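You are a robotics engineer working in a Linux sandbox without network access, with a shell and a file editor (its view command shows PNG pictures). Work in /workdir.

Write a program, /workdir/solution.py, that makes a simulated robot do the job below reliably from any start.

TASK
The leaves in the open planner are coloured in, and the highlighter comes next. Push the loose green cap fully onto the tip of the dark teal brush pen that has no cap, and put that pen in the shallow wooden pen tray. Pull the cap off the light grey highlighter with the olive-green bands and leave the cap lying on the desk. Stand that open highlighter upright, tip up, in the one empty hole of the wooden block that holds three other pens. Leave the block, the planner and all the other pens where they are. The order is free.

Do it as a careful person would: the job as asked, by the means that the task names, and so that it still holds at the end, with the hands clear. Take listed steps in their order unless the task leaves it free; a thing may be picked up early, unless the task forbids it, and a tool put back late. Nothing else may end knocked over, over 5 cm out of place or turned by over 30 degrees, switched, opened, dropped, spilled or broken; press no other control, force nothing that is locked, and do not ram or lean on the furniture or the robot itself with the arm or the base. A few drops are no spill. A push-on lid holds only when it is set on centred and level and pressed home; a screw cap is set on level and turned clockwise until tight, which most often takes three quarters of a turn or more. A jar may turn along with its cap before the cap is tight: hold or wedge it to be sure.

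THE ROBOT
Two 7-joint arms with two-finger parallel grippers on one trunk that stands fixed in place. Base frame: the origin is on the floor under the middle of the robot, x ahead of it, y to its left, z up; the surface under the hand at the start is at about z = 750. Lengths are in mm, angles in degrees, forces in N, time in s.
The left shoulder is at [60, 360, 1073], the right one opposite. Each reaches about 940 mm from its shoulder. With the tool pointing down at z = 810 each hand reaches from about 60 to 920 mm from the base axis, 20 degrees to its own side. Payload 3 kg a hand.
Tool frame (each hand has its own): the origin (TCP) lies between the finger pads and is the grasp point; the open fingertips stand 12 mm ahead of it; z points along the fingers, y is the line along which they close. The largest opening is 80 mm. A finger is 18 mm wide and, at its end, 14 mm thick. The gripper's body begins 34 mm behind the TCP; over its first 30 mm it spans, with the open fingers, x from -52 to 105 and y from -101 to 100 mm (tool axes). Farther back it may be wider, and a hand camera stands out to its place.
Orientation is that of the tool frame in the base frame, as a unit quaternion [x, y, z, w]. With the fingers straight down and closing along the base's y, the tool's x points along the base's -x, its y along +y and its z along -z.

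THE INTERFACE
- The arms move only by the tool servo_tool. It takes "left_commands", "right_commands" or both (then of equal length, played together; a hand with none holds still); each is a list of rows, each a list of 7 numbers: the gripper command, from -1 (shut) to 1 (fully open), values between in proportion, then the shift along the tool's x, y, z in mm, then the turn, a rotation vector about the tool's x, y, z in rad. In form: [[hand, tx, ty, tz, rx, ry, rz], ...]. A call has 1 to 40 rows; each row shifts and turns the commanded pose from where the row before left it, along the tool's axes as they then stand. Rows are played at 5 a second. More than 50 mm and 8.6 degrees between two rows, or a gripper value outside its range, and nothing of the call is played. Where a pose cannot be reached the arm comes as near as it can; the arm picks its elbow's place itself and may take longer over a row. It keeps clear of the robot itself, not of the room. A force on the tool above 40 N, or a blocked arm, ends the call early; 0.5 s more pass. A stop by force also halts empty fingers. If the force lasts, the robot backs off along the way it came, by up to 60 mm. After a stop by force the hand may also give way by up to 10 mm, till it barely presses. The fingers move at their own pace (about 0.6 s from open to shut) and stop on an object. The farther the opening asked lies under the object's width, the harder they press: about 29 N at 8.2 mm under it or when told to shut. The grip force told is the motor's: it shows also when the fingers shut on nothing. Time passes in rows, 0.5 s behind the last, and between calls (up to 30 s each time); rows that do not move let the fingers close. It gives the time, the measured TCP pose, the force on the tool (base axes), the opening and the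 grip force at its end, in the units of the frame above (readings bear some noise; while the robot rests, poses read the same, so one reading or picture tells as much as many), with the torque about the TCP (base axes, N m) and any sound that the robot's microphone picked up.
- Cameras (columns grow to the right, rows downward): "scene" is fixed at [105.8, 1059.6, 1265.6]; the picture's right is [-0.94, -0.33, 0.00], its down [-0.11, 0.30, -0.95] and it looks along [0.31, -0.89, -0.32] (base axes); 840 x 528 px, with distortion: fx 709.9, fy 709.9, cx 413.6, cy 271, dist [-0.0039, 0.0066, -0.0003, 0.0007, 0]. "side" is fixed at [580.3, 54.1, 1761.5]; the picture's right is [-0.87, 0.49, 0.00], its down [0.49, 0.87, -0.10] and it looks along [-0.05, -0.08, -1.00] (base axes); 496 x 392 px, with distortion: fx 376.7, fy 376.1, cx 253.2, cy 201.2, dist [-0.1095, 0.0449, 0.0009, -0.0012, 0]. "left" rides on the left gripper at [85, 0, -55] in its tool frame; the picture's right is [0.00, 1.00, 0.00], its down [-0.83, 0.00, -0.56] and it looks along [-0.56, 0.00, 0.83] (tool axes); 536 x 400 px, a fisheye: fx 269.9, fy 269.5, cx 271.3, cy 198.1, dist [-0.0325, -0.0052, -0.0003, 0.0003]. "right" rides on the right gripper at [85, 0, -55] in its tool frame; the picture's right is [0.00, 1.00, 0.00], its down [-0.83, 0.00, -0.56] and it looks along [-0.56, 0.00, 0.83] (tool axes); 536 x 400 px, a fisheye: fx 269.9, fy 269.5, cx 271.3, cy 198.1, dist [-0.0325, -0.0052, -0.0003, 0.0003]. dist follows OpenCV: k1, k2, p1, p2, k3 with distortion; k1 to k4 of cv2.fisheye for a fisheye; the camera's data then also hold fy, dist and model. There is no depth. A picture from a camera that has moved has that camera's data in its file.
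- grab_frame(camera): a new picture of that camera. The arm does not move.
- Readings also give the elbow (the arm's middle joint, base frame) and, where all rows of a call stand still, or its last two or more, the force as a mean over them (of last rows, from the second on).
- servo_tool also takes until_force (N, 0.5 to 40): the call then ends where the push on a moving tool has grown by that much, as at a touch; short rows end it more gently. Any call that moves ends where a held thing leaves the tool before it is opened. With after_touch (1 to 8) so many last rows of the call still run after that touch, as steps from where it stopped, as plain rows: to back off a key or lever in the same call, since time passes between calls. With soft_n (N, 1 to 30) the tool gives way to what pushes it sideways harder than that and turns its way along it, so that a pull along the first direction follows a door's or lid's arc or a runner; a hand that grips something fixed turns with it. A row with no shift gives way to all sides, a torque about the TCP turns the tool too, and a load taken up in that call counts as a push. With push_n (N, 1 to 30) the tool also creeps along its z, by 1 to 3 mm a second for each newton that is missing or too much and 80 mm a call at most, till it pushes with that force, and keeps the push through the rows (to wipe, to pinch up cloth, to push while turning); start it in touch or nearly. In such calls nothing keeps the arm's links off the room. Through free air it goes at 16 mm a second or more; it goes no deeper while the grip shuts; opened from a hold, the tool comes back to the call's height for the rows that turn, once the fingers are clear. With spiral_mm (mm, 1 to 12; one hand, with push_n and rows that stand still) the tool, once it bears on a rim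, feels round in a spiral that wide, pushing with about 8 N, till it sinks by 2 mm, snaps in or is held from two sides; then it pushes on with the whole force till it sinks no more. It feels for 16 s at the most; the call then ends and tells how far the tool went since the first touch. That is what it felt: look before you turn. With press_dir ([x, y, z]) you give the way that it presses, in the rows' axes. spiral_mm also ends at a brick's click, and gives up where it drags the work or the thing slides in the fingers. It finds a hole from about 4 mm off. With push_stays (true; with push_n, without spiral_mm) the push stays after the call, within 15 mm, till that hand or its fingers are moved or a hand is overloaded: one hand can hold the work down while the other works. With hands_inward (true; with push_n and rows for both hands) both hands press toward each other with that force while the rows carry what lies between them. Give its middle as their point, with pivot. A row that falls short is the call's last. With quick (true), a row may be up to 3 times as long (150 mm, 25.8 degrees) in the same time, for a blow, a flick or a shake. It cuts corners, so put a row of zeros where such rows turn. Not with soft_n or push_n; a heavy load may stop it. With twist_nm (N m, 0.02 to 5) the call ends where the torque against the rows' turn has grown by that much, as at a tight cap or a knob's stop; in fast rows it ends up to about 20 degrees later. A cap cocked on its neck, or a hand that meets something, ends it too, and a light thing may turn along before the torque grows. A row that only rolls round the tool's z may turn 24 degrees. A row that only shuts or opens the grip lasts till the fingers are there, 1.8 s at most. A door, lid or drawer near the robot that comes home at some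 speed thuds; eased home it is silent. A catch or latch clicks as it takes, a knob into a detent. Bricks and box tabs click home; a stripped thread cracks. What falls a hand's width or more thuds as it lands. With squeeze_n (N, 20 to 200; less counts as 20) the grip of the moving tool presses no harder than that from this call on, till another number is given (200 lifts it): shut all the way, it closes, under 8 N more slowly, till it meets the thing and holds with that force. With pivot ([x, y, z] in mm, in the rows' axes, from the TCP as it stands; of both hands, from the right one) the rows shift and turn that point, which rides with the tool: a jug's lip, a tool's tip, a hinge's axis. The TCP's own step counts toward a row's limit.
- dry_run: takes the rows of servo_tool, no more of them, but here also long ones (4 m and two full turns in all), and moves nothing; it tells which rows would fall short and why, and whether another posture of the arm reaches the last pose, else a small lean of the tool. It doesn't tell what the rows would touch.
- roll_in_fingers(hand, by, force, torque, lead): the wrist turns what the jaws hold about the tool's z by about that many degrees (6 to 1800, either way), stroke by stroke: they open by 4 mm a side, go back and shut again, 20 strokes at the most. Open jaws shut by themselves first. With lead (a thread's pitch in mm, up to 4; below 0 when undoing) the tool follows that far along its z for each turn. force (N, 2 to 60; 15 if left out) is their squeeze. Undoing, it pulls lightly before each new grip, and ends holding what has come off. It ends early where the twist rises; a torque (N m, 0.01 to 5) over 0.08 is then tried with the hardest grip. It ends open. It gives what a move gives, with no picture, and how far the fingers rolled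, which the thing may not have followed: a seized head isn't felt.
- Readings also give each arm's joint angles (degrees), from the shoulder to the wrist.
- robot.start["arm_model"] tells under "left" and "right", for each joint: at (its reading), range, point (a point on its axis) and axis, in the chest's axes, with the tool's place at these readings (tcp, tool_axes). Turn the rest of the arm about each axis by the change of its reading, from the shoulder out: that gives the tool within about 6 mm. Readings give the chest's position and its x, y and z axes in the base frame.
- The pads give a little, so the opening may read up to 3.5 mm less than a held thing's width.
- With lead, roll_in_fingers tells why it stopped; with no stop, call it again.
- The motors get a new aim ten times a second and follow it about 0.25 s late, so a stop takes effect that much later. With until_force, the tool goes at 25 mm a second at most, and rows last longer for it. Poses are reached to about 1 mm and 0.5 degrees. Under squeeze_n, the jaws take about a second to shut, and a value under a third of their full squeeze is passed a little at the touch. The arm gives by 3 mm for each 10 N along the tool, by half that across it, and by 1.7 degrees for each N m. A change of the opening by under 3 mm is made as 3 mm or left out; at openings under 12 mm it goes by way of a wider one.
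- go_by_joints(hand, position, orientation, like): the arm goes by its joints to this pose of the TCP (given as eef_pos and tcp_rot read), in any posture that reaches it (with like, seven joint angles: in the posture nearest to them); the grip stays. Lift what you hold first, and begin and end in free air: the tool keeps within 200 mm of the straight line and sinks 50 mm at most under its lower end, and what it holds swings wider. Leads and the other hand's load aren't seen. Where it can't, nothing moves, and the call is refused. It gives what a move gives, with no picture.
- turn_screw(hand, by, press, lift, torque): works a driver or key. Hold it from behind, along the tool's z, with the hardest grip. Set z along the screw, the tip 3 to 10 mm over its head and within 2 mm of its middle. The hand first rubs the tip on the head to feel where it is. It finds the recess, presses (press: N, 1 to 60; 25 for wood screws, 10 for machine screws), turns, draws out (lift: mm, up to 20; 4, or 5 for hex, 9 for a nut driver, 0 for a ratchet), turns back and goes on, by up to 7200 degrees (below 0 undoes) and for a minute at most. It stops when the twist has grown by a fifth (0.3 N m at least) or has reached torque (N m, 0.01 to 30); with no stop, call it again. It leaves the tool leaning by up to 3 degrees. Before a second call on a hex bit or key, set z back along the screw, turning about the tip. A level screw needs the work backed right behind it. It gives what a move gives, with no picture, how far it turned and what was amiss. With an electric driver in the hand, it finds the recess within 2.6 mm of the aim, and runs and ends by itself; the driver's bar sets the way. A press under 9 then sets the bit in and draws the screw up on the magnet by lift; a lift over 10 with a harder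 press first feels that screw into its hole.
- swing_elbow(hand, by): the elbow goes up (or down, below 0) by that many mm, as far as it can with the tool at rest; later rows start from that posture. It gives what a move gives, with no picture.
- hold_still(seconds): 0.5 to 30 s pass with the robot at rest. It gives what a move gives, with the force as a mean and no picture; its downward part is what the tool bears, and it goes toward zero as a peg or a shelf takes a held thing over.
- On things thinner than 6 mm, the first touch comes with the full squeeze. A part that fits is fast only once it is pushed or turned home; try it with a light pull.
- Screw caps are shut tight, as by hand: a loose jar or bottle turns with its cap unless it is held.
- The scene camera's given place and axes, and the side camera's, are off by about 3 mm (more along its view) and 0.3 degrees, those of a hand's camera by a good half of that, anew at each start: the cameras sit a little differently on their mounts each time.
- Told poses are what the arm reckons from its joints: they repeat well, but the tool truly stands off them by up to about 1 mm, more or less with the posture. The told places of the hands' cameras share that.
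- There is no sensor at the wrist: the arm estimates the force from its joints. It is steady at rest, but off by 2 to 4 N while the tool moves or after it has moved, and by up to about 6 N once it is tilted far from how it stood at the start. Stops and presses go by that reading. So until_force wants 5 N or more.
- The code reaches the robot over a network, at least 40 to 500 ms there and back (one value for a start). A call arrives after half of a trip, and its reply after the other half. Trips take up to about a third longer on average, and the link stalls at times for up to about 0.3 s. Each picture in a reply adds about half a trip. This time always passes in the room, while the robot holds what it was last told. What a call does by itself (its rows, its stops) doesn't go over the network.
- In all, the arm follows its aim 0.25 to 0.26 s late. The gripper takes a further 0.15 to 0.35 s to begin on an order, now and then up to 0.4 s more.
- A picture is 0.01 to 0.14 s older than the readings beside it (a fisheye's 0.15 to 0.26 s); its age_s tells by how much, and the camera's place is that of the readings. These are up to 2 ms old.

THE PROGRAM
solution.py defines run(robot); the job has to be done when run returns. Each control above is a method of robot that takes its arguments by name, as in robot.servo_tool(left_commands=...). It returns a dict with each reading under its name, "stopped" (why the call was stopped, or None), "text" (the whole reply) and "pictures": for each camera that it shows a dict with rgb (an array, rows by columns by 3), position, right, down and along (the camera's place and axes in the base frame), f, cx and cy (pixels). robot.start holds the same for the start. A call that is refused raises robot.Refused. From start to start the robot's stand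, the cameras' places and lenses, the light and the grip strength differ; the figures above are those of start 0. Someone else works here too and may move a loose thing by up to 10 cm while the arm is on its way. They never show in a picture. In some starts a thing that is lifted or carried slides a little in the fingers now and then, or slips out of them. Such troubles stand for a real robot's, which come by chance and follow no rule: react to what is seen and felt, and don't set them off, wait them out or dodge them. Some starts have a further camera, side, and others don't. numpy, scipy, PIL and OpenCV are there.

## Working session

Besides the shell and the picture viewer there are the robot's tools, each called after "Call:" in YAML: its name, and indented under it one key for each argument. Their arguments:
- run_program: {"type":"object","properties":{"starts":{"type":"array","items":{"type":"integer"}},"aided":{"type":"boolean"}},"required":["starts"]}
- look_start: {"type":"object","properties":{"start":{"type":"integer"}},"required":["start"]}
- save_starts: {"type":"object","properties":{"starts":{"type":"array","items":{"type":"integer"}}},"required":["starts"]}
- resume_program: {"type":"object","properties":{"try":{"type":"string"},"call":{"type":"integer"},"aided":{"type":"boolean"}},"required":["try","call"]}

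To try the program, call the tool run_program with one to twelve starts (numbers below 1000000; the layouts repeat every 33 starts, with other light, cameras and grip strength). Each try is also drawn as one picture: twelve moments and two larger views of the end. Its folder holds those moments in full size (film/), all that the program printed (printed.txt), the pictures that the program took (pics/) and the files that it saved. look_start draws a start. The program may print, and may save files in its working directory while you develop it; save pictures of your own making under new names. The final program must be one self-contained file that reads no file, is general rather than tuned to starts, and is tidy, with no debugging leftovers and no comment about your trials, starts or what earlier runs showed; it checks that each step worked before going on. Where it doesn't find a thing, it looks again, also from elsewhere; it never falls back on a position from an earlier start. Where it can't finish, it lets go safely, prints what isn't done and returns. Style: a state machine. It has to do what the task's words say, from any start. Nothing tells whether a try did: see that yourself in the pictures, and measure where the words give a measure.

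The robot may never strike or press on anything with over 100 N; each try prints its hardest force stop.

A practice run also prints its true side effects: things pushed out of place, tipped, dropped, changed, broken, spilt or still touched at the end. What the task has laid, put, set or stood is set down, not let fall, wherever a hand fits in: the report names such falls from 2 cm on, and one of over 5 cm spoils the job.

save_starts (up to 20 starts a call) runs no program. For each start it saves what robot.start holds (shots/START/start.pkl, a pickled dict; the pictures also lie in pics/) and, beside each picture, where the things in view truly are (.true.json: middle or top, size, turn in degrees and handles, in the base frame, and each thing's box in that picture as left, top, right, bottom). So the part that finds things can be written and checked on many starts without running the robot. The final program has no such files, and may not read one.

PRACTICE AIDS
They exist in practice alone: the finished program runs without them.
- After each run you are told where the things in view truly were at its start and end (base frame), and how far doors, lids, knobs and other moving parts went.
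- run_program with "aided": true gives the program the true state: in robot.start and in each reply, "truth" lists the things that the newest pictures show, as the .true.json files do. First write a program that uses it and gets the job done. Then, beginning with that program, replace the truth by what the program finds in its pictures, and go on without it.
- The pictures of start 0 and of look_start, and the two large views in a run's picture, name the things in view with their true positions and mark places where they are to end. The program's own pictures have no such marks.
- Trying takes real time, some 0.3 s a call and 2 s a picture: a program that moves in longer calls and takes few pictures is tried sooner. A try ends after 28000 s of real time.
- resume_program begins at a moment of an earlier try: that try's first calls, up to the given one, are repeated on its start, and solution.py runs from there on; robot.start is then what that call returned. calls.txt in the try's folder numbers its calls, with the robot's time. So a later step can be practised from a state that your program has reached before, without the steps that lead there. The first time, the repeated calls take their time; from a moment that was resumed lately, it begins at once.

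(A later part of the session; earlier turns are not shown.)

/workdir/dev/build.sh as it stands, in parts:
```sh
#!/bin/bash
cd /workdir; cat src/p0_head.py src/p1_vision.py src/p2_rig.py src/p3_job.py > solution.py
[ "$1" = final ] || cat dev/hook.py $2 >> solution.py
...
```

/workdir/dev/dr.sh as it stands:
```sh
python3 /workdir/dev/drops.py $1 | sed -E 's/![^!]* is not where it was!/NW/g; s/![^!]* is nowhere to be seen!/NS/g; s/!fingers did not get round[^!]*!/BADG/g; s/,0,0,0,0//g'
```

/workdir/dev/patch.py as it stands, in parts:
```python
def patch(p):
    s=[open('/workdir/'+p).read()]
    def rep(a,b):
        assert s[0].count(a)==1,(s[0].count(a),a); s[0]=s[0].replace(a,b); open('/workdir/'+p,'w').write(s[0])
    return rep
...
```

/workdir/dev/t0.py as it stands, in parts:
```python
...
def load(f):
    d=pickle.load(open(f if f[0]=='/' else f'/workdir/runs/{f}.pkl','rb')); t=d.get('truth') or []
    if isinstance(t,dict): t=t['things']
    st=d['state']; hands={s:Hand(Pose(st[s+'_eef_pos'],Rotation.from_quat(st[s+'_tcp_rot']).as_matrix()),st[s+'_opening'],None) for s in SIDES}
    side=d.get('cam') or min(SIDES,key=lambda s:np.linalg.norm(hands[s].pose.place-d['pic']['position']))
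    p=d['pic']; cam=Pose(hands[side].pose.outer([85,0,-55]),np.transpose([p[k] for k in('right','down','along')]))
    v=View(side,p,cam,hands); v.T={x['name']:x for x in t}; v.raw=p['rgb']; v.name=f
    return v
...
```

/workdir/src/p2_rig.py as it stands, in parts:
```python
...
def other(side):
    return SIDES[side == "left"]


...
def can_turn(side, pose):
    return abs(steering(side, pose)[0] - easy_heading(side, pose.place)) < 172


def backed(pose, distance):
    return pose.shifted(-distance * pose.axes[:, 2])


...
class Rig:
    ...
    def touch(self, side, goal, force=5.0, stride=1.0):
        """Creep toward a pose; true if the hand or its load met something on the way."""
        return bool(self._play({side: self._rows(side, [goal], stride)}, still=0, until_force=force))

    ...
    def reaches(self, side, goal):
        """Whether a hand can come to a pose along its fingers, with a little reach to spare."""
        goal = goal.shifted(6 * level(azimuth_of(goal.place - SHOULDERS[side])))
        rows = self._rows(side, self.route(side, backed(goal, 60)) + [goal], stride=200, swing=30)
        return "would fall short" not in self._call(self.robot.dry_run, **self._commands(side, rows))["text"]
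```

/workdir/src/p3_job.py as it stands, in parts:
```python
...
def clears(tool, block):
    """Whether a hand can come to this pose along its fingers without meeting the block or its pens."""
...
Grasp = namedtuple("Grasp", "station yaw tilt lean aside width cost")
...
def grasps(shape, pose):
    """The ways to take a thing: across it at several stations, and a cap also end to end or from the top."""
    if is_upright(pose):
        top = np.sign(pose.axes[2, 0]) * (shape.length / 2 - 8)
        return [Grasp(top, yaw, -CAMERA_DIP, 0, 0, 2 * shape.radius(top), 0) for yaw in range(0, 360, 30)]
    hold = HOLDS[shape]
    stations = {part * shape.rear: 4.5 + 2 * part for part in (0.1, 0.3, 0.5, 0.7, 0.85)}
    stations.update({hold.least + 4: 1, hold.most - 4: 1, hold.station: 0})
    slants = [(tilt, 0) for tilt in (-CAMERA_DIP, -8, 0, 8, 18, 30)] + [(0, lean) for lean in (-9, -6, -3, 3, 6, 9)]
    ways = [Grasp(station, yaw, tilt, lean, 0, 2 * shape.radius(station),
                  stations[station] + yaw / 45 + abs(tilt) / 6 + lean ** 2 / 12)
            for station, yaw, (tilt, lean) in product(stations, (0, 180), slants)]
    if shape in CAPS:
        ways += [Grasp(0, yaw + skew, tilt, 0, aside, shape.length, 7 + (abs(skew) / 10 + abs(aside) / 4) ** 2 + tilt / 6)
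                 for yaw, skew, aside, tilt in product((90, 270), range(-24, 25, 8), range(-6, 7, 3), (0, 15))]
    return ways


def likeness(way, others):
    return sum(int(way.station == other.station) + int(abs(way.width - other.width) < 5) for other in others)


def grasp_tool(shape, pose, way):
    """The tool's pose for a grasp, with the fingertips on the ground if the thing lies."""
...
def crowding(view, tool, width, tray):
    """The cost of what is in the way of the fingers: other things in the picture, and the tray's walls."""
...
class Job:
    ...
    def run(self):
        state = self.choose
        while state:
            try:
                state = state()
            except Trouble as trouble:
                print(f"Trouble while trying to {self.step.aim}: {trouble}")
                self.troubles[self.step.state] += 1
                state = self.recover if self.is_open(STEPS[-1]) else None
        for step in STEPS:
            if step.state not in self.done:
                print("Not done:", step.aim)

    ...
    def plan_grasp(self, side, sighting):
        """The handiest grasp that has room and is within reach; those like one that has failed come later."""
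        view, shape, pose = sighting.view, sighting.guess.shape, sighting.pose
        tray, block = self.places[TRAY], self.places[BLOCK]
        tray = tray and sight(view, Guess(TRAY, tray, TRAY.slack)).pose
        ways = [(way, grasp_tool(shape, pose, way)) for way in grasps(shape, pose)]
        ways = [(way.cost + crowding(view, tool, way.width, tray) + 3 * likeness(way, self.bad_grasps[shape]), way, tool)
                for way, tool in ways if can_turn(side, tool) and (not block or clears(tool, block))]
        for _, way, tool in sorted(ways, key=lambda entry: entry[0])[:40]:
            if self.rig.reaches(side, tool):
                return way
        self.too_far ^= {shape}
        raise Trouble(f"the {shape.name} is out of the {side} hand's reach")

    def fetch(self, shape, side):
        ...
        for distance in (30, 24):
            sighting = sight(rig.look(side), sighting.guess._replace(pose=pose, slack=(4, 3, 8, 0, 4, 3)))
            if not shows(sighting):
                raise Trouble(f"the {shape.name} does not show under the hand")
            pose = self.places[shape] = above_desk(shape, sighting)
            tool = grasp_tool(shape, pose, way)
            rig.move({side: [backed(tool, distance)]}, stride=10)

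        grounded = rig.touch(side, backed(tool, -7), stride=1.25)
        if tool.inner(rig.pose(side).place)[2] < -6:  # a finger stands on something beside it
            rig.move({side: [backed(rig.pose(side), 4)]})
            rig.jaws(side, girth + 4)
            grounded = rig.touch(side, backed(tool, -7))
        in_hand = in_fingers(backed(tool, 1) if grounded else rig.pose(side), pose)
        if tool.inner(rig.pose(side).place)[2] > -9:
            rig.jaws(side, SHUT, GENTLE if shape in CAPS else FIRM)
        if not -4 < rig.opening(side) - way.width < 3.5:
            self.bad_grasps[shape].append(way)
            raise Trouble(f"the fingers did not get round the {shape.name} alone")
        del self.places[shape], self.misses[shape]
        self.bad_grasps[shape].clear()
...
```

```bash
cd /workdir; cat dev/t0.py; python3 - <<'E'
import pickle,cv2,numpy as np
ims=[]
for n in (30,31,32,33):
    d=pickle.load(open('runs/028_start51/v%02d.pkl'%n,'rb'))
    ims.append(np.asarray(d['pic']['rgb']))
    print([ (t['name'],t['centre'],t.get('size'),t.get('turn_deg',t.get('turn'))) for t in d['truth'] if 'highlighter cap' in t['name']])
im=np.vstack([np.hstack(ims[:2]),np.hstack(ims[2:])])
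cv2.imwrite('view/a.png',cv2.resize(im[...,::-1],None,fx=1.4,fy=1.4))
E
```

```text
import sys,pickle,glob,time,json,os
src=''.join(open(f'/workdir/src/{p}.py').read() for p in('p0_head','p1_vision','p2_rig','p3_job') if os.path.exists(f'/workdir/src/{p}.py'))
exec(compile(src,'src','exec'))
np.set_printoptions(precision=2,suppress=True,linewidth=170)
def load(f):
    d=pickle.load(open(f if f[0]=='/' else f'/workdir/runs/{f}.pkl','rb')); t=d.get('truth') or []
    if isinstance(t,dict): t=t['things']
    st=d['state']; hands={s:Hand(Pose(st[s+'_eef_pos'],Rotation.from_quat(st[s+'_tcp_rot']).as_matrix()),st[s+'_opening'],None) for s in SIDES}
    side=d.get('cam') or min(SIDES,key=lambda s:np.linalg.norm(hands[s].pose.place-d['pic']['position']))
    p=d['pic']; cam=Pose(hands[side].pose.outer([85,0,-55]),np.transpose([p[k] for k in('right','down','along')]))
    v=View(side,p,cam,hands); v.T={x['name']:x for x in t}; v.raw=p['rgb']; v.name=f
    return v
def shot(k,side):
    d=pickle.load(open(f'/workdir/shots/{k}/start.pkl','rb')); t=json.load(open(f'/workdir/shots/{k}/pics/000_{side}.true.json'))
    pickle.dump(dict(state=d,pic=d['pictures'][side],cam=side,truth=t),open('/tmp/x%d.pkl'%os.getpid(),'wb')); v=load('/tmp/x%d.pkl'%os.getpid()); v.name=f'{k}/{side}'; return v
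def draw(v,sights,sc=3,pad=14,box=None,text=''):
    P=np.vstack([s.edges.pixels for s in sights if len(s.edges.pixels)] or [np.array([[200,200.],[300,300]])])
    x0,y0=np.maximum(P.min(0)-pad,0).astype(int); x1,y1=(P.max(0)+pad).astype(int)
    if box: x0,y0,x1,y1=box
    im=cv2.resize(np.ascontiguousarray(v.raw[y0:y1,x0:x1,::-1]),None,fx=sc,fy=sc,interpolation=cv2.INTER_CUBIC)
    im=(255*(im/255.)**0.75).astype(np.uint8)
    for s in sights:
        Q=v.project((carrier(v,s.guess)*s.pose).outer(s.edges.points))
        for q,p in zip(Q,s.edges.pixels):
            cv2.circle(im,tuple(int(k) for k in (p-[x0,y0]+.5)*sc),1,(0,255,255),-1)
            cv2.circle(im,tuple(int(k) for k in (q-[x0,y0]+.5)*sc),1,(0,0,255),-1)
    cv2.putText(im,text,(2,12),0,0.4,(255,0,255),1)
    return im
def tile(ims,name,W=1700):
    rows=[[]];w=0
    for i in ims:
        if w+i.shape[1]>W and rows[-1]: rows.append([]);w=0
        rows[-1].append(i);w+=i.shape[1]+2
    R=[]
    for r in rows:
        H=max(i.shape[0] for i in r); x=np.hstack([np.pad(i,((0,H-i.shape[0]+2),(0,2),(0,0))) for i in r]); R.append(x)
    W=max(r.shape[1] for r in R); cv2.imwrite(f'/workdir/view/{name}.png',np.vstack([np.pad(r,((0,0),(0,W-r.shape[1]),(0,0))) for r in R]))
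LIE=(5,5,5,0,4,5); HELD=(5,0.8,3,0,5,0.5)
def cases(k):
    r=f'011_start{k}/'
    out=[]
    def lying(f,shape,name,az,sl=0):
        v=load(r+f)
        if name in v.T: out.append((v,Guess(shape,Pose(v.T[name]['centre'],attitude(az,sl)),LIE)))
    def held(f,*items):
        v=load(r+f)
        for shape,hand,x,z in items: out.append((v,Guess(shape,Pose((x,0,z)),HELD,hand)))
    for f in('pen_far','pen_near','ovR'): lying(f,PEN,'sage brush pen',106,8)
    for f in('cap_far','cap_near'): lying(f,PEN_CAP,'sage pen cap',61)
    for f in('hl_far','hl_near'): lying(f,CAPPED_MARKER,'olive highlighter',180)
    lying('lay1',MARKER_CAP,'olive highlighter cap',180)
    lying('tray3',CAPPED_PEN,'sage brush pen',180)
    P=(PEN,'right',-35,6);C=(PEN_CAP,'left',-5,8);M=(CAPPED_MARKER,'left',-18,6);O=(MARKER,'left',-18,6)
    held('pen_held',P);held('cap_held',C);held('hl_held',M)
    for f in('j0L','j0R','j1R','j2R','j2L'): held(f,P,C)
    held('j5R',(CAPPED_PEN,'right',-35,6));held('tray2',(CAPPED_PEN,'right',-35,6))
    held('u0L',M);held('u0R',M);held('b0L',O);held('b2L',O);held('b2R',O);held('lay0',(MARKER_CAP,'right',0,4))
    return out
SHAPES={s.name:s for s in(PEN,PEN_CAP,MARKER,MARKER_CAP,CAPPED_PEN,CAPPED_MARKER)}
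def V(run,n):
    f=f'/workdir/runs/{run}/v{n:02d}.pkl'; v=load(f); L=pickle.load(open(f,'rb'))['loads']; v.n=n
    for side,l in L.items():
        if l: v.hands[side]=v.hands[side]._replace(load=held(SHAPES[l[0]],side,Pose(l[1],l[2])))
    return v
def groups_of(s):
    g,_=visible_probes(s.view,s.guess,s.pose); P=carrier(s.view,s.guess)*s.pose
    return ' '.join(f"{p.paint[:3]}{'+' if p.weight>0 else '-'}{s.view.paint_at(p.paint,P.outer(p.points)[None]).mean():.2f}" for p in g)
def tone_of(v):
    logs=np.log(v.rgb+4); tone=np.dstack([-np.diff(logs,axis=2),logs.mean(axis=2)]); glare=v.rgb[...,0]>247
    desk=(np.abs(tone[...,:2]-DESK_TINT)<(0.17,0.25)).all(axis=2)&(tone[...,2]>4)&~glare
    return (tone-(np.median(tone[desk],axis=0)-np.r_[DESK_TINT,0])).astype(np.float32)
def tones(s,st=None):
    g=s.guess; v=s.view; P=carrier(v,g)*s.pose
    st=np.array([(a+b)/2 for a,b,_ in g.shape.paints]) if st is None else st
    t=sample(tone_of(v),v.project(P.outer(g.shape._surface(P.inner(v.camera.place),st,(0,))))[None])[0]
    return ' '.join(f'({x[0]:.2f},{x[1]:.2f},{x[2]:.1f})' for x in t)
def raw(v): return np.ascontiguousarray(v.raw[:,:,::-1])
[('olive highlighter cap', [793.0, -382.0, 755.0], [14.0, 11.0, 36.0], None), ('blush highlighter cap', [521.0, 230.0, 872.0], [14.0, 11.0, 36.0], None)]
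[('olive highlighter cap', [793.0, -382.0, 755.0], [14.0, 11.0, 36.0], None), ('blush highlighter cap', [521.0, 230.0, 872.0], [14.0, 11.0, 36.0], None)]
[('olive highlighter cap', [793.0, -382.0, 755.0], [14.0, 11.0, 36.0], None), ('blush highlighter cap', [521.0, 230.0, 872.0], [14.0, 11.0, 36.0], None)]
[('olive highlighter cap', [803.0, -375.0, 795.0], [14.0, 11.0, 36.0], None), ('blush highlighter cap', [521.0, 230.0, 872.0], [14.0, 11.0, 36.0], None)]
```

View /workdir/view/a.png

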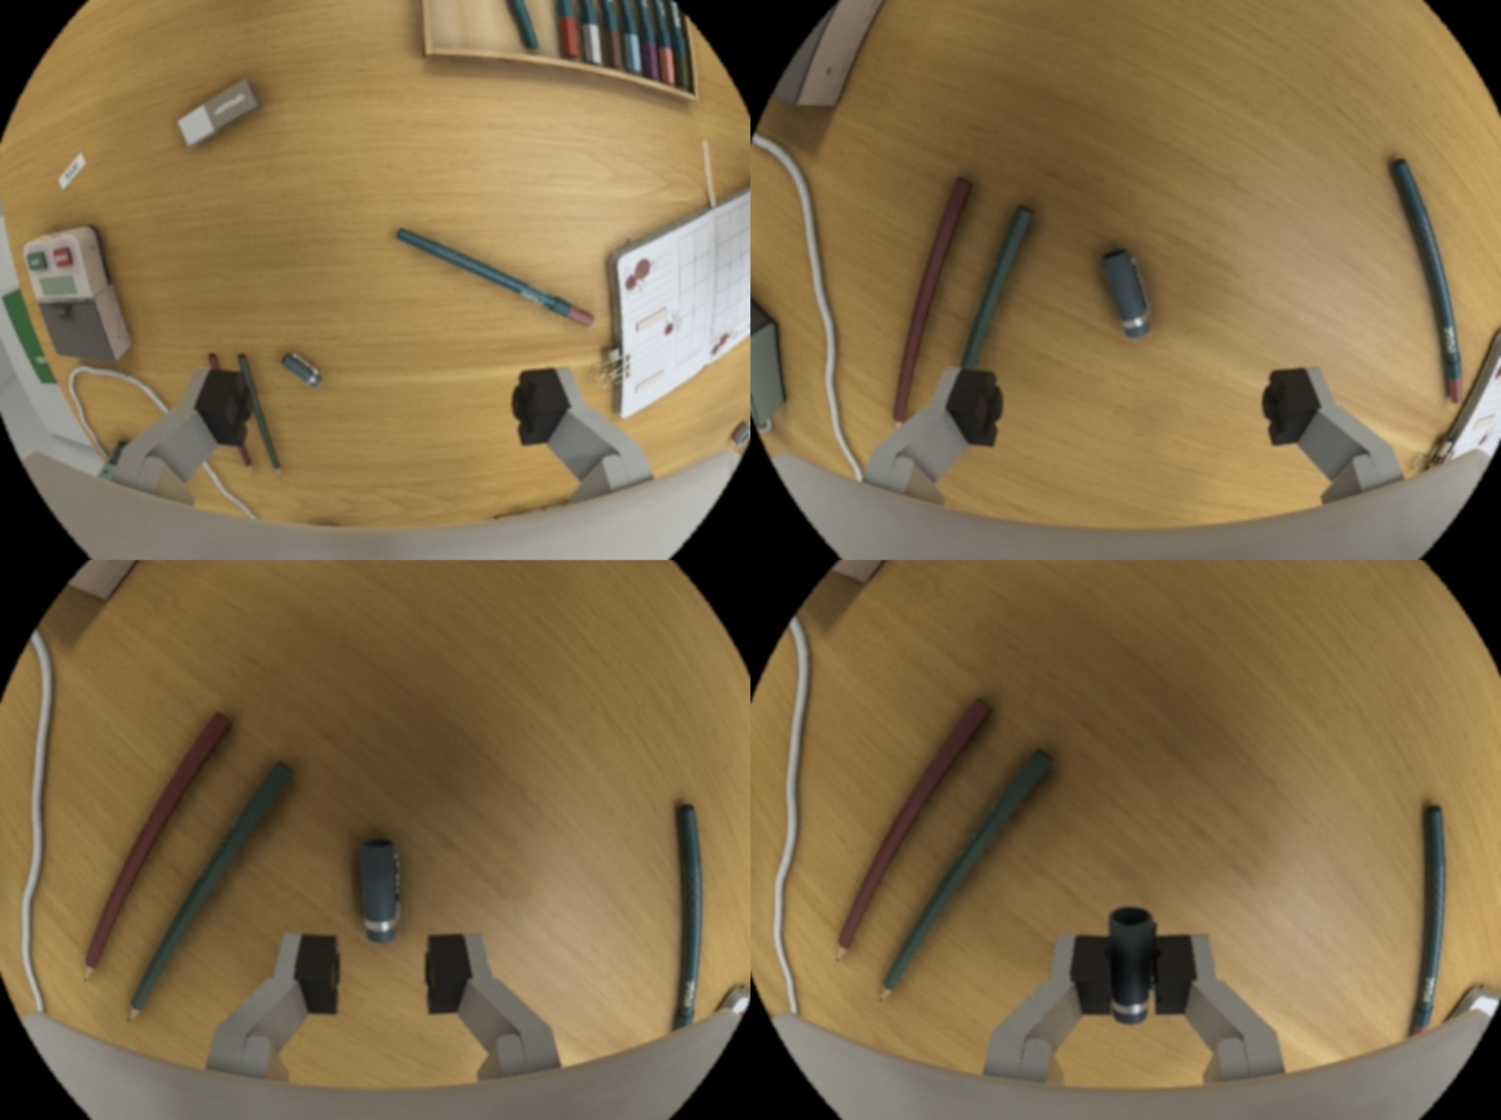

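```bash
cd /workdir; cp -r src src_028; cat dev/patch.py; python3 - <<'E'
exec(open('dev/patch.py').read())
rep=patch('src/p3_job.py')
rep("""        grounded = rig.touch(side, backed(tool, -7), stride=1.25)""","""        grounded = rig.touch(side, backed(tool, -10), stride=1.25)""")
rep("""            grounded = rig.touch(side, backed(tool, -7))""","""            grounded = rig.touch(side, backed(tool, -10))""")
rep("""            except Trouble as trouble:
                print""","""            except (Trouble, ValueError, cv2.error) as trouble:  # the last two: a picture that cannot be fitted
                print""")
rep("""        ways += [Grasp(0, yaw + skew, tilt, 0, aside, shape.length, 7 + (abs(skew) / 10 + abs(aside) / 4) ** 2 + tilt / 6)
""","""        ways += [Grasp(0, yaw + skew, tilt, 0, aside, shape.length,
                       7 + (abs(skew) / 10 + abs(aside) / 4) ** 2 + tilt / 6)
""")
rep("""        ways = [(way, grasp_tool(shape, pose, way)) for way in grasps(shape, pose)]
        ways = [(way.cost + crowding(view, tool, way.width, tray) + 3 * likeness(way, self.bad_grasps[shape]), way, tool)
                for way, tool in ways if can_turn(side, tool) and (not block or clears(tool, block))]
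        for _, way, tool in sorted(ways, key=lambda entry: entry[0])[:40]:
            if self.rig.reaches(side, tool):
                return way
""","""        tools = {way: grasp_tool(shape, pose, way) for way in grasps(shape, pose)}
        costs = {way: way.cost + crowding(view, tool, way.width, tray) + 3 * likeness(way, self.bad_grasps[shape])
                 for way, tool in tools.items() if can_turn(side, tool) and (not block or clears(tool, block))}
        for way in sorted(costs, key=costs.get)[:40]:
            if self.rig.reaches(side, tools[way]):
                return way
""")
rep("""    return sum(int(way.station == other.station) + int(abs(way.width - other.width) < 5) for other in others)""",
"""    return sum(int(way.station == each.station) + int(abs(way.width - each.width) < 5) for each in others)""")
E
sed -i 's/^_DROP = .*/_DROP = dict(SHAPES=(PEN, CAPPED_PEN), P=1 \/ 45, MOST=4, UNTIL="stow")/' dev/drop.py
dev/build.sh dev dev/drop.py; awk 'length>120{print FILENAME": "FNR}' src/*.py; cat dev/drops.py
```

```text
def patch(p):
    s=[open('/workdir/'+p).read()]
    def rep(a,b):
        assert s[0].count(a)==1,(s[0].count(a),a); s[0]=s[0].replace(a,b); open('/workdir/'+p,'w').write(s[0])
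    return rep
def between(p,a,b):
    s=open('/workdir/'+p).read(); i=s.index(a); return s[i:s.index(b,i)]
1567 solution.py
import sys,re,glob
for d in sorted(glob.glob('/workdir/runs/%s_start*'%sys.argv[1]),key=lambda d:int(d.split('start')[1])):
    L=open(d+'/printed.txt').read().splitlines(); print('==',d.split('/')[-1],L[-1][:90] if L else '')
    out='';first=False
    for l in L:
        if l.startswith('DROPPED'):
            if out: print('  ',out)
            out=re.sub(r'\s+',' ',l[8:].split('troubles')[0]); first=True; continue
        if not out: continue
        m=re.match(r' *[\d.]+ c\d+ (SURVEY|PUT_DOWN|FETCH) ?(.*)',l)
        if m: out+=' '+m[1][0]+(m[2].split()[-1][0] if m[1]!='SURVEY' else '')
        m=re.match(r'    scan v(\d+). (.*?) +([\d.]+)/[\d.]+ \[(.*?)\]',l)
        if m and first and 'tray' not in l: out+=' (v%s %s @%s)'%(m[1],m[3],','.join(str(round(float(x))) for x in m[4].split())); first=False
        if l.startswith('Trouble') and 'lost its' not in l: out+=' !'+l.split(': ',1)[1][4:48]+'!'
        if 'STOP' in l and 'left the tool' not in l: out+=' STOP'
        if 'GRASP' in l: out+=' g'+','.join(str(round(x)) for x in eval(l.split('GRASP')[1])[:5])
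        if 'Traceback' in l: out+=' TRACEBACK'
    print('  ',out)
```

Call:
run_program:
  starts: [0,1,2,9,10,11]
  aided: true

```text
start 0: the program ran to its end; ended at 234 s after 99 calls; force stops 0; side effects: none; picture: runs/029_start0/film.png
truly, at the start (base frame, mm): sage brush pen middle [818.0, -104.0, 767.0], turned 13.0 degrees; pen tray top [500.0, -150.0, 755.0], turned -90.0 degrees; olive highlighter middle [468.0, 100.0, 756.0], turned -90.0 degrees; marker stand's hole top [570.0, 256.0, 754.0], turned 90.0 degrees; blush highlighter cap middle [571.0, 230.0, 872.0], turned -180.0 degrees; sepia fineliner cap middle [571.0, 204.0, 872.0], turned -180.0 degrees; black fineliner cap middle [571.0, 178.0, 872.0], turned -180.0 degrees; mist pen cap middle [572.0, -147.0, 761.0], turned -90.0 degrees; brick pen cap middle [570.0, -167.0, 761.0], turned -90.0 degrees; cocoa pen cap middle [571.0, -126.0, 761.0], turned -90.0 degrees; sky pen cap middle [570.0, -106.0, 761.0], turned -90.0 degrees; plum pen cap middle [572.0, -85.0, 761.0], turned -90.0 degrees; mist brush pen middle [497.0, -147.0, 760.0], turned -90.0 degrees; coral pen cap middle [571.0, -65.0, 761.0], turned -90.0 degrees; cocoa brush pen middle [496.0, -126.0, 760.0], turned -90.0 degrees; brick brush pen middle [495.0, -167.0, 760.0], turned -90.0 degrees
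truly, at the end (base frame, mm): sage brush pen middle [503.0, -221.0, 761.0], turned 15.0 degrees; pen tray top [500.0, -150.0, 755.0], turned -90.0 degrees; olive highlighter middle [468.0, 100.0, 756.0], turned -90.0 degrees; marker stand's hole top [570.0, 256.0, 754.0], turned 90.0 degrees; black fineliner cap middle [571.0, 178.0, 872.0], turned -180.0 degrees; sepia fineliner cap middle [571.0, 204.0, 872.0], turned -180.0 degrees; blush highlighter cap middle [571.0, 230.0, 872.0], turned -180.0 degrees; brick brush pen middle [495.0, -167.0, 760.0], turned -90.0 degrees; brick pen cap middle [570.0, -167.0, 761.0], turned -90.0 degrees; mist brush pen middle [497.0, -147.0, 760.0], turned -90.0 degrees; mist pen cap middle [572.0, -146.0, 761.0], turned -90.0 degrees; pen tray middle [500.0, -150.0, 758.0], turned -90.0 degrees; sage pen cap middle [430.0, -241.0, 762.0], turned 105.0 degrees; cocoa brush pen middle [496.0, -126.0, 760.0], turned -90.0 degrees; cocoa pen cap middle [571.0, -126.0, 761.0], turned -90.0 degrees; sky brush pen middle [495.0, -106.0, 760.0], turned -90.0 degrees
truly, parts that move: binder clip lever turns from 0 (shut) to 67 (open) degrees: 32.9 at the start, 32.2 to 32.9 on the way, 32.7 at the end; planner cover turns from 0 (shut) to 180 (open) degrees: 177.9 at the start, 177.9 to 177.9 on the way, 177.9 at the end; binder clip lever turns from 0 (shut) to 67 (open) degrees: 32.9 at the start, 32.9 to 32.9 on the way, 32.9 at the end; binder clip lever turns from 0 (shut) to 68 (open) degrees: 31.4 at the start, 31.4 to 31.4 on the way, 31.4 at the end; binder clip lever turns from 0 (shut) to 68 (open) degrees: 31.4 at the start, 31.4 to 31.4 on the way, 31.4 at the end; binder clip lever turns from 0 (shut) to 67 (open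) degrees: 32.3 at the start, 32.3 to 32.3 on the way, 32.3 at the end; binder clip lever turns from 0 (shut) to 67 (open) degrees: 32.8 at the start, 32.8 to 32.8 on the way, 32.8 at the end
                                                                                                                                                                                                                                                                                                                                                                                                                                                                                                                                                                                                                                                                                                                                                                                                                                                                                                                                                                                                                                                                                                                                                                                                                                                                                                                                                                                                                                                                                                                                                                                                                                                                                                                                                                                                                                                                                                                                                                                                                                                                                                                                                                                                                                                                                                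                                                                                                                                                                                                                                               
END 233.6 c99 {'mate': 1} ['mate', 'press', 'stow']

start 1: the program ran to its end; ended at 1514 s after 613 calls; force stops 0; side effects: pen sage was dropped, not set down; picture: runs/029_start1/film.png
truly, at the start (base frame, mm): sage brush pen middle [768.0, -154.0, 767.0], turned 13.0 degrees; pen tray top [450.0, -200.0, 755.0], turned -90.0 degrees; olive highlighter middle [418.0, 50.0, 756.0], turned -90.0 degrees; marker stand's hole top [520.0, 206.0, 754.0], turned 90.0 degrees; blush highlighter cap middle [521.0, 180.0, 872.0], turned -180.0 degrees; sepia fineliner cap middle [521.0, 154.0, 872.0], turned -180.0 degrees; black fineliner cap middle [521.0, 128.0, 872.0], turned -180.0 degrees; blush highlighter middle [520.0, 180.0, 816.0], turned -180.0 degrees; sepia fineliner middle [520.0, 154.0, 816.0], turned -180.0 degrees; black fineliner middle [520.0, 128.0, 816.0], turned -180.0 degrees; mist pen cap middle [522.0, -197.0, 761.0], turned -90.0 degrees; brick pen cap middle [520.0, -217.0, 761.0], turned -90.0 degrees; cocoa pen cap middle [521.0, -176.0, 761.0], turned -90.0 degrees; mist brush pen middle [447.0, -197.0, 760.0], turned -90.0 degrees; brick brush pen middle [445.0, -217.0, 760.0], turned -90.0 degrees; cocoa brush pen middle [446.0, -176.0, 760.0], turned -90.0 degrees
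truly, at the end (base frame, mm): sage brush pen middle [477.0, -293.0, 775.0], turned 126.0 degrees; pen tray top [462.0, -241.0, 755.0], turned -78.0 degrees; olive highlighter middle [519.0, 207.0, 816.0], turned 3.0 degrees; marker stand's hole top [520.0, 207.0, 754.0], turned 90.0 degrees; olive highlighter cap middle [634.0, -264.0, 755.0], turned -95.0 degrees; brick pen cap middle [575.0, -239.0, 773.0], turned -62.0 degrees; rose brush pen middle [717.0, -267.0, 755.0], turned 154.0 degrees; black fineliner cap middle [521.0, 128.0, 872.0], turned 180.0 degrees; sepia fineliner cap middle [521.0, 154.0, 872.0], turned 180.0 degrees; rose pen cap middle [751.0, -199.0, 756.0], turned 154.0 degrees; mist pen cap middle [525.0, -204.0, 761.0], turned -78.0 degrees; brick brush pen middle [509.0, -275.0, 767.0], turned -62.0 degrees; blush highlighter cap middle [521.0, 180.0, 872.0], turned 180.0 degrees; cocoa pen cap middle [523.0, -190.0, 761.0], turned -81.0 degrees; sky pen cap middle [519.0, -169.0, 761.0], turned -81.0 degrees; binder clip lever middle [702.0, 130.0, 765.0], turned to 32.5 degrees (shut 0.0, open 67.0)
truly, parts that move: binder clip lever turns from 0 (shut) to 67 (open) degrees: 32.9 at the start, 32.2 to 33.3 on the way, 32.4 at the end; binder clip lever turns from 0 (shut) to 68 (open) degrees: 31.4 at the start, 31.4 to 31.4 on the way, 31.4 at the end; planner cover turns from 0 (shut) to 180 (open) degrees: 177.9 at the start, 177.9 to 177.9 on the way, 177.9 at the end; binder clip lever turns from 0 (shut) to 67 (open) degrees: 32.5 at the start, 32.3 to 32.9 on the way, 32.5 at the end; binder clip lever turns from 0 (shut) to 67 (open) degrees: 32.5 at the start, 32.3 to 32.5 on the way, 32.5 at the end; ink pad lid turns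 from 0 (shut) to 175 (open) degrees: -0 at the start, -0 to -0 on the way, -0 at the end; label printer's power key slides from 0 (shut) to 2 (open) mm: -0 at the start, -0 to -0 on the way, -0 at the end; binder clip lever turns from 0 (shut) to 68 (open) degrees: 31.4 at the start, 31.4 to 31.4 on the way, 31.4 at the end
                                                                                                                                                                                                                                                                                                                                                                                                                                                                                                                                                                                                                                                                                                                                                                                                                                                                                                                                                                                                                                                                                                                                                                                                                                                                                                                                                                                                                                                                                                                                                                                                                                                                                                                                                                                                                                                                                                                                                                                                                                                                                                                                                         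                                                                                                                                                                                                                                                                                                                                    
END 1513.9 c613 {'stow': 20, 'lay_cap': 4} ['lay_cap', 'mate', 'press', 'stand', 'uncap', 'withdraw']

start 2: the program ran to its end; ended at 1581 s after 638 calls; force stops 0; side effects: pen sage was dropped, not set down; pen sage/cap was dropped, not set down; picture: runs/029_start2/film.png
truly, at the start (base frame, mm): sage brush pen middle [768.0, -104.0, 767.0], turned 13.0 degrees; pen tray top [450.0, -150.0, 755.0], turned -90.0 degrees; olive highlighter middle [418.0, 100.0, 756.0], turned -90.0 degrees; marker stand's hole top [520.0, 256.0, 754.0], turned 90.0 degrees; blush highlighter cap middle [521.0, 230.0, 872.0], turned 180.0 degrees; sepia fineliner cap middle [521.0, 204.0, 872.0], turned 180.0 degrees; black fineliner cap middle [521.0, 178.0, 872.0], turned 180.0 degrees; blush highlighter middle [520.0, 230.0, 816.0], turned 180.0 degrees; sepia fineliner middle [520.0, 204.0, 816.0], turned 180.0 degrees; mist pen cap middle [522.0, -147.0, 761.0], turned -90.0 degrees; brick pen cap middle [520.0, -167.0, 761.0], turned -90.0 degrees; cocoa pen cap middle [521.0, -126.0, 761.0], turned -90.0 degrees; sky pen cap middle [520.0, -106.0, 761.0], turned -90.0 degrees; black fineliner middle [520.0, 178.0, 816.0], turned 180.0 degrees; mist brush pen middle [446.0, -147.0, 760.0], turned -90.0 degrees; brick brush pen middle [444.0, -167.0, 760.0], turned -90.0 degrees
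truly, at the end (base frame, mm): sage brush pen middle [627.0, -225.0, 755.0], turned -170.0 degrees; pen tray top [450.0, -150.0, 755.0], turned -90.0 degrees; olive highlighter middle [631.0, -97.0, 756.0], turned -130.0 degrees; marker stand's hole top [520.0, 256.0, 754.0], turned 90.0 degrees; left calendar page middle [727.0, 116.0, 762.0], its own corners [[609.0, 146.0, 764.0], [653.0, 15.0, 759.0], [847.0, 84.0, 759.0], [799.0, 214.0, 764.0]], 100% lying open; planner cover middle [726.0, 118.0, 757.0], turned to 177.9 degrees (shut 0.0, open 180.0); binder clip lever middle [702.0, 180.0, 765.0], turned to 32.3 degrees (shut 0.0, open 67.0); eraser middle [580.0, -420.0, 756.0], turned -70.0 degrees; black fineliner cap middle [521.0, 178.0, 872.0], turned 180.0 degrees; wire binder clip middle [698.0, 191.0, 752.0], turned 107.0 degrees; sepia fineliner cap middle [521.0, 204.0, 872.0], turned 180.0 degrees; bookmark ribbon middle [619.0, 11.0, 751.0], its own corners [[652.0, 16.0, 756.0], [650.0, 24.0, 756.0], [586.0, 6.0, 750.0], [589.0, -2.0, 750.0]], 100% lying open; label printer's power key middle [666.0, -584.0, 788.0], slid to -0.0 (shut 0.0, open 2.0); blush highlighter cap middle [521.0, 230.0, 872.0], turned 180.0 degrees; right calendar page middle [773.0, -16.0, 762.0], its own corners [[653.0, 15.0, 759.0], [701.0, -114.0, 764.0], [891.0, -46.0, 764.0], [847.0, 84.0, 759.0]], 100% lying open; review page middle [773.0, -16.0, 762.0], its own corners [[653.0, 15.0, 759.0], [701.0, -114.0, 764.0], [891.0, -46.0, 764.0], [847.0, 84.0, 759.0]], 100% lying open
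truly, parts that move: binder clip lever turns from 0 (shut) to 67 (open) degrees: 32.9 at the start, 32.3 to 34.1 on the way, 32.3 at the end; planner cover turns from 0 (shut) to 180 (open) degrees: 177.9 at the start, 177.9 to 177.9 on the way, 177.9 at the end; binder clip lever turns from 0 (shut) to 68 (open) degrees: 31.4 at the start, 31.4 to 31.4 on the way, 31.4 at the end; binder clip lever turns from 0 (shut) to 67 (open) degrees: 32.9 at the start, 32.3 to 33.2 on the way, 32.3 at the end; binder clip lever turns from 0 (shut) to 68 (open) degrees: 31.4 at the start, 31.4 to 31.4 on the way, 31.4 at the end; ink pad lid turns from 0 (shut) to 175 (open) degrees: -0 at the start, -0 to -0 on the way, -0 at the end; label printer's power key slides from 0 (shut) to 2 (open) mm: -0 at the start, -0 to -0 on the way, -0 at the end; cassette flap turns from 0 (shut) to 110 (open) degrees: -0 at the start, -0 to -0 on the way, -0 at the end
                                                                                                                                                                                                                                                                                                                                                                                                                                                                                                                                                                                                                                                                                                                                                                                                                                                                                                                                                                                                                                                                                                                                                                                                                                                                                                                                                                                                                                                                                             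                                                                                                                                                                                                                                                                                                                                                                                                                                                                                                                                                                                                                                                                                                                                                                                                                                                                                                                                                                                           
END 1580.8 c638 {'stow': 21, 'stand': 20, 'withdraw': 1} ['lay_cap', 'mate', 'press', 'uncap', 'withdraw']

start 9: the program ran to its end; ended at 323 s after 144 calls; force stops 0; side effects: none; picture: runs/029_start9/film.png
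truly, at the start (base frame, mm): sage brush pen middle [818.0, -104.0, 767.0], turned 13.0 degrees; pen tray top [500.0, -150.0, 755.0], turned -90.0 degrees; olive highlighter middle [468.0, 100.0, 756.0], turned -90.0 degrees; marker stand's hole top [570.0, 256.0, 754.0], turned 90.0 degrees; blush highlighter cap middle [571.0, 230.0, 872.0], turned 180.0 degrees; sepia fineliner cap middle [571.0, 204.0, 872.0], turned 180.0 degrees; black fineliner cap middle [571.0, 178.0, 872.0], turned 180.0 degrees; brick brush pen middle [494.0, -167.0, 760.0], turned -90.0 degrees; mist brush pen middle [496.0, -147.0, 760.0], turned -90.0 degrees; cocoa brush pen middle [495.0, -126.0, 760.0], turned -90.0 degrees; pen tray middle [500.0, -150.0, 758.0], turned -90.0 degrees; brick pen cap middle [570.0, -167.0, 761.0], turned -90.0 degrees; sky brush pen middle [494.0, -106.0, 760.0], turned -90.0 degrees; mist pen cap middle [572.0, -147.0, 761.0], turned -90.0 degrees; cocoa pen cap middle [571.0, -126.0, 761.0], turned -90.0 degrees; plum brush pen middle [496.0, -85.0, 760.0], turned -90.0 degrees
truly, at the end (base frame, mm): sage brush pen middle [506.0, -221.0, 760.0], turned -75.0 degrees; pen tray top [500.0, -150.0, 755.0], turned -90.0 degrees; olive highlighter middle [468.0, 100.0, 756.0], turned -90.0 degrees; marker stand's hole top [570.0, 256.0, 754.0], turned 90.0 degrees; brick brush pen middle [494.0, -167.0, 760.0], turned -90.0 degrees; brick pen cap middle [570.0, -167.0, 761.0], turned -90.0 degrees; mist brush pen middle [496.0, -147.0, 760.0], turned -90.0 degrees; mist pen cap middle [572.0, -147.0, 761.0], turned -90.0 degrees; pen tray middle [500.0, -150.0, 758.0], turned -90.0 degrees; sage pen cap middle [433.0, -240.0, 761.0], turned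 -74.0 degrees; cocoa brush pen middle [495.0, -126.0, 760.0], turned -90.0 degrees; cocoa pen cap middle [571.0, -126.0, 761.0], turned -90.0 degrees; sky brush pen middle [494.0, -106.0, 760.0], turned -90.0 degrees; sky pen cap middle [570.0, -106.0, 761.0], turned -90.0 degrees; ochre brush pen middle [611.0, 380.0, 755.0], turned 90.0 degrees; plum brush pen middle [496.0, -85.0, 760.0], turned -90.0 degrees
truly, parts that move: binder clip lever turns from 0 (shut) to 67 (open) degrees: 32.9 at the start, 32.3 to 33.5 on the way, 32.3 at the end; planner cover turns from 0 (shut) to 180 (open) degrees: 177.9 at the start, 177.9 to 177.9 on the way, 177.9 at the end; binder clip lever turns from 0 (shut) to 67 (open) degrees: 32.9 at the start, 32.3 to 32.9 on the way, 32.3 at the end; binder clip lever turns from 0 (shut) to 68 (open) degrees: 31.4 at the start, 31.4 to 31.4 on the way, 31.4 at the end; binder clip lever turns from 0 (shut) to 68 (open) degrees: 31.4 at the start, 31.4 to 31.4 on the way, 31.4 at the end; label printer's power key slides from 0 (shut) to 2 (open) mm: -0 at the start, -0 to -0 on the way, -0 at the end; ink pad lid turns from 0 (shut) to 175 (open) degrees: -0 at the start, -0 to -0 on the way, -0 at the end; print key slides from 0 (shut) to 2 (open) mm: -0 at the start, -0 to -0 on the way, -0 at the end
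                                                                                                                                                                                                                                                                                                                                                                                                                                                                                                                                                                                                                                                                                                                                                                                                                                                                                                                                                                                                                                                                                                                                                                                                                                                                                                                                                                                                                                                                                                                                                                                                                                                                                                                                                                                                                                                                                                                                                                                                                                                                                                                                                                                                                                                                                                                                                                                                                                                                                                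                                              
END 322.8 c144 {'stow': 1} ['mate', 'press', 'stow']

start 10: the program ran to its end; ended at 293 s after 130 calls; force stops 0; side effects: pen sage was dropped, not set down; picture: runs/029_start10/film.png
truly, at the start (base frame, mm): sage brush pen middle [768.0, -154.0, 767.0], turned 13.0 degrees; pen tray top [450.0, -200.0, 755.0], turned -90.0 degrees; olive highlighter middle [418.0, 50.0, 756.0], turned -90.0 degrees; marker stand's hole top [520.0, 206.0, 754.0], turned 90.0 degrees; blush highlighter cap middle [521.0, 180.0, 872.0], turned 180.0 degrees; sepia fineliner cap middle [521.0, 154.0, 872.0], turned 180.0 degrees; black fineliner cap middle [521.0, 128.0, 872.0], turned 180.0 degrees; brick brush pen middle [444.0, -217.0, 760.0], turned -90.0 degrees; mist brush pen middle [446.0, -197.0, 760.0], turned -90.0 degrees; brick pen cap middle [520.0, -217.0, 761.0], turned -90.0 degrees; pen tray middle [450.0, -200.0, 758.0], turned -90.0 degrees; cocoa brush pen middle [445.0, -176.0, 760.0], turned -90.0 degrees; mist pen cap middle [522.0, -197.0, 761.0], turned -90.0 degrees; cocoa pen cap middle [521.0, -176.0, 761.0], turned -90.0 degrees; sky brush pen middle [444.0, -156.0, 760.0], turned -90.0 degrees; sky pen cap middle [520.0, -156.0, 761.0], turned -90.0 degrees
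truly, at the end (base frame, mm): sage brush pen middle [455.0, -269.0, 760.0], turned 105.0 degrees; pen tray top [450.0, -200.0, 755.0], turned -90.0 degrees; olive highlighter middle [418.0, 50.0, 756.0], turned -90.0 degrees; marker stand's hole top [520.0, 206.0, 754.0], turned 90.0 degrees; brick brush pen middle [444.0, -217.0, 760.0], turned -90.0 degrees; brick pen cap middle [520.0, -217.0, 761.0], turned -90.0 degrees; mist brush pen middle [446.0, -197.0, 760.0], turned -90.0 degrees; mist pen cap middle [522.0, -197.0, 761.0], turned -90.0 degrees; pen tray middle [450.0, -200.0, 758.0], turned -90.0 degrees; sage pen cap middle [383.0, -289.0, 761.0], turned -74.0 degrees; cocoa brush pen middle [445.0, -176.0, 760.0], turned -90.0 degrees; cocoa pen cap middle [521.0, -176.0, 761.0], turned -90.0 degrees; sky brush pen middle [444.0, -156.0, 760.0], turned -90.0 degrees; sky pen cap middle [520.0, -156.0, 761.0], turned -90.0 degrees; black fineliner cap middle [521.0, 128.0, 872.0], turned 180.0 degrees; sepia fineliner cap middle [521.0, 154.0, 872.0], turned 180.0 degrees
truly, parts that move: binder clip lever turns from 0 (shut) to 67 (open) degrees: 32.9 at the start, 32.3 to 32.9 on the way, 32.3 at the end; binder clip lever turns from 0 (shut) to 68 (open) degrees: 31.4 at the start, 31.4 to 31.4 on the way, 31.4 at the end; planner cover turns from 0 (shut) to 180 (open) degrees: 177.9 at the start, 177.9 to 177.9 on the way, 177.9 at the end; binder clip lever turns from 0 (shut) to 67 (open) degrees: 32.8 at the start, 32.4 to 33.8 on the way, 32.4 at the end; binder clip lever turns from 0 (shut) to 68 (open) degrees: 31.4 at the start, 31.4 to 31.4 on the way, 31.4 at the end; label printer's power key slides from 0 (shut) to 2 (open) mm: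 -0 at the start, -0 to -0 on the way, -0 at the end
                                                                                                                                                                                                                                                                                                                                                                                                                                                                                                                                                                                                                                                                                                                                                                                                                                                                                                                                                                                                                                                                                                                                                                                                                                                                                                                                                                                                                                                                                                                                                                                                                                                                                                                                                                                                                                                                                                                                                                                                                                                                                                                                                                                                                                                                                                                                                                                                                                           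                                                                                                   
END 292.9 c130 {'stow': 1} ['mate', 'press', 'stow']

start 11: the program ran to its end; ended at 345 s after 129 calls; force stops 0; side effects: none; picture: runs/029_start11/film.png
truly, at the start (base frame, mm): sage brush pen middle [768.0, -104.0, 767.0], turned 13.0 degrees; pen tray top [450.0, -150.0, 755.0], turned -90.0 degrees; olive highlighter middle [418.0, 100.0, 756.0], turned -90.0 degrees; marker stand's hole top [520.0, 256.0, 754.0], turned 90.0 degrees; sepia fineliner cap middle [521.0, 204.0, 872.0], turned 180.0 degrees; blush highlighter cap middle [521.0, 230.0, 872.0], turned 180.0 degrees; black fineliner cap middle [521.0, 178.0, 872.0], turned 180.0 degrees; blush highlighter middle [520.0, 230.0, 816.0], turned 180.0 degrees; sepia fineliner middle [520.0, 204.0, 816.0], turned 180.0 degrees; black fineliner middle [520.0, 178.0, 816.0], turned 180.0 degrees; marker stand middle [520.0, 217.0, 779.0], turned 90.0 degrees; brick pen cap middle [520.0, -167.0, 761.0], turned -90.0 degrees; mist pen cap middle [522.0, -147.0, 761.0], turned -90.0 degrees; sand pen cap middle [485.0, 330.0, 756.0], turned 90.0 degrees; rose brush pen middle [717.0, -217.0, 755.0], turned 154.0 degrees; cocoa pen cap middle [521.0, -126.0, 761.0], turned -90.0 degrees
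truly, at the end (base frame, mm): sage brush pen middle [459.0, -223.0, 761.0], turned 103.0 degrees; pen tray top [450.0, -150.0, 755.0], turned -90.0 degrees; olive highlighter middle [418.0, 100.0, 756.0], turned -90.0 degrees; marker stand's hole top [520.0, 256.0, 754.0], turned 90.0 degrees; brick brush pen middle [444.0, -169.0, 760.0], turned -88.0 degrees; brick pen cap middle [520.0, -167.0, 761.0], turned -88.0 degrees; mist brush pen middle [446.0, -146.0, 760.0], turned -91.0 degrees; pen tray middle [450.0, -150.0, 758.0], turned -90.0 degrees; mist pen cap middle [522.0, -147.0, 761.0], turned -91.0 degrees; sage pen cap middle [385.0, -240.0, 762.0], turned 103.0 degrees; cocoa brush pen middle [445.0, -126.0, 760.0], turned -90.0 degrees; cocoa pen cap middle [521.0, -126.0, 761.0], turned -90.0 degrees; sky brush pen middle [444.0, -106.0, 760.0], turned -90.0 degrees; sky pen cap middle [520.0, -106.0, 761.0], turned -90.0 degrees; plum brush pen middle [446.0, -85.0, 760.0], turned -90.0 degrees; plum pen cap middle [522.0, -85.0, 761.0], turned -90.0 degrees
truly, parts that move: binder clip lever turns from 0 (shut) to 67 (open) degrees: 32.9 at the start, 32.2 to 34 on the way, 32.5 at the end; planner cover turns from 0 (shut) to 180 (open) degrees: 177.9 at the start, 177.9 to 177.9 on the way, 177.9 at the end; binder clip lever turns from 0 (shut) to 68 (open) degrees: 31.4 at the start, 31.4 to 31.4 on the way, 31.4 at the end; binder clip lever turns from 0 (shut) to 67 (open) degrees: 32.9 at the start, 32.2 to 34.1 on the way, 32.5 at the end; binder clip lever turns from 0 (shut) to 68 (open) degrees: 31.4 at the start, 31.4 to 31.4 on the way, 31.4 at the end; ink pad lid turns from 0 (shut) to 175 (open) degrees: -0 at the start, -0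 to -0 on the way, -0 at the end; label printer's power key slides from 0 (shut) to 2 (open) mm: -0 at the start, -0 to -0 on the way, -0 at the end; cassette flap turns from 0 (shut) to 110 (open) degrees: -0 at the start, -0 to -0 on the way, -0 at the end
                                                                                                                                                                                                                                                                                                                                                                                                                                                                                                                                                                                                                                                                                                                                                                                                                                                                                                                                                                                                                                                                                                                                                                                                                                                                                                                                                                                                                                                                                                                                                                                                                                                                                                                                                                                                                                                                                                                                                                                                                                                                                                                                                                                                                             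                                                                                                                                                                                                                                                                                                                 
END 344.3 c129 {'stow': 3} ['mate', 'press', 'stow']
```

```bash
cd /workdir; dev/dr.sh 029 | cut -c1-900
```

```text
== 029_start0 END 233.6 c99 {'mate': 1} ['mate', 'press', 'stow']
   brush pen from [ 674.7 -331.3 929.7]  Fr (v09 0.88 @673,-336,755) g34 Fl
   brush pen from [ 673. -329.7 933.8]  Fr (v13 0.86 @677,-338,755) g34 Fl g5
== 029_start1 END 1513.9 c613 {'stow': 20, 'lay_cap': 4} ['lay_cap', 'mate', 'press', 'stand', 'uncap', 
   brush pen from [ 674.1 -327.8 931.7]  Fl (v13 0.99 @682,-7,764) g5
   capped brush pen from [ 500.6 -199.8 925.1]  Fr (v23 0.80 @443,-96,766) NW S NS S Fr g19
   capped brush pen from [ 485.8 -198.3 931.6]  Fr (v44 0.79 @443,-96,764) NW S NS S Fr g-76,0,-15,0,0
   capped brush pen from [ 455.1 -276.4 907.2]  Fr NW S (v64 0.70 @441,-96,763) NS S NS S NS S NS S NS S Fr NW S NS S NS S Fr NW S NS S NS S Fr g19 NW S NS S Fr g-27 NW S Fr g-44 NW S NS S Fr g-62 NW S Fr g34 BADG Fl g18 Fr NW S Pl Fl g0 Pl Fr g0 Fl g18
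== 029_start2 END 1580.8 c638 {'stow': 21, 'stand': 20, 'withdraw': 1} ['lay_cap', 'mate', 'press', 'unc
   brush pen from [ 653.2 -289.2 951.8]  Fr (v13 0.90 @660,-302,751) g34 Pr
   capped brush pen from [ 662.9 -229.9 968.4]  Fr (v22 0.88 @710,-294,767) g34
   capped brush pen from [ 650.7 -271.9 959.9]  Fr (v28 0.87 @695,-339,743) NW S NS S Fr g34 Pr NW S NS S Fr g34 Pr
   capped brush pen from [ 659.3 -262.9 927. ]  Fr (v74 0.73 @844,-366,758) NW S NS S NS S NS S Fr g34 Pr NW S Fr g34 Pr NW S Fr g34 Pr NW S NS S Fr g34 Pr NW S Fr g34 Pr NW S NS S Fr g34 Pr NW S Fr g34 Pr NW Fl g18 !rm cannot go where it was sent! !rm cannot go where it was sent! !rm cannot go where it was sent! !rm cannot go where it was sent! !rm cannot go where it was sent! !rm cannot go where it was sent! !rm cannot go where it was sent! !rm cannot go where it was sent! !rm cannot go where it was sent! !rm cannot go where it was sent! !rm cannot go where it was sent! !rm cannot go where it was sent! !rm cannot go where it was sent! !rm cannot go where it was sent! !rm cannot go where it was sent! !rm cannot go where it was sent! !rm cannot go where it was sent! !rm cannot go where it was sent! !rm cannot go where it was sent! !rm cannot go where it was sent! Pl
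== 029_start9 END 322.8 c144 {'stow': 1} ['mate', 'press', 'stow']
   brush pen from [ 672. -324.4 929.3]  Fr (v09 0.86 @714,-301,751) g34 Fl g5
   capped brush pen from [ 644.5 -272.2 973. ]  Fr NW S (v24 0.72 @500,-99,769) NS S Fr g34
   capped brush pen from [ 620.8 -249.5 927.6]  Fr (v44 0.93 @632,-302,752) g34
== 029_start10 END 292.9 c130 {'stow': 1} ['mate', 'press', 'stow']
   brush pen from [ 669.2 -302.8 935.6]  Fr (v13 0.84 @674,-371,756) g34
   brush pen from [ 665. -302.4 939.2]  Fr (v17 0.84 @593,-349,755) g26
   brush pen from [ 661.5 -296.4 942.1]  Fr (v21 0.82 @698,-316,757) g34
   capped brush pen from [ 664.3 -308.1 952.1]  Fr (v31 0.87 @628,-370,757) g34
== 029_start11 END 344.3 c129 {'stow': 3} ['mate', 'press', 'stow']
   capped brush pen from [ 650.4 -272.9 974.7]  Fr (v19 0.90 @718,-260,761) g34
   capped brush pen from [ 499.1 -151. 925.2]  Fr NW S (v25 0.81 @438,-47,768) NS S Fr g-76
```

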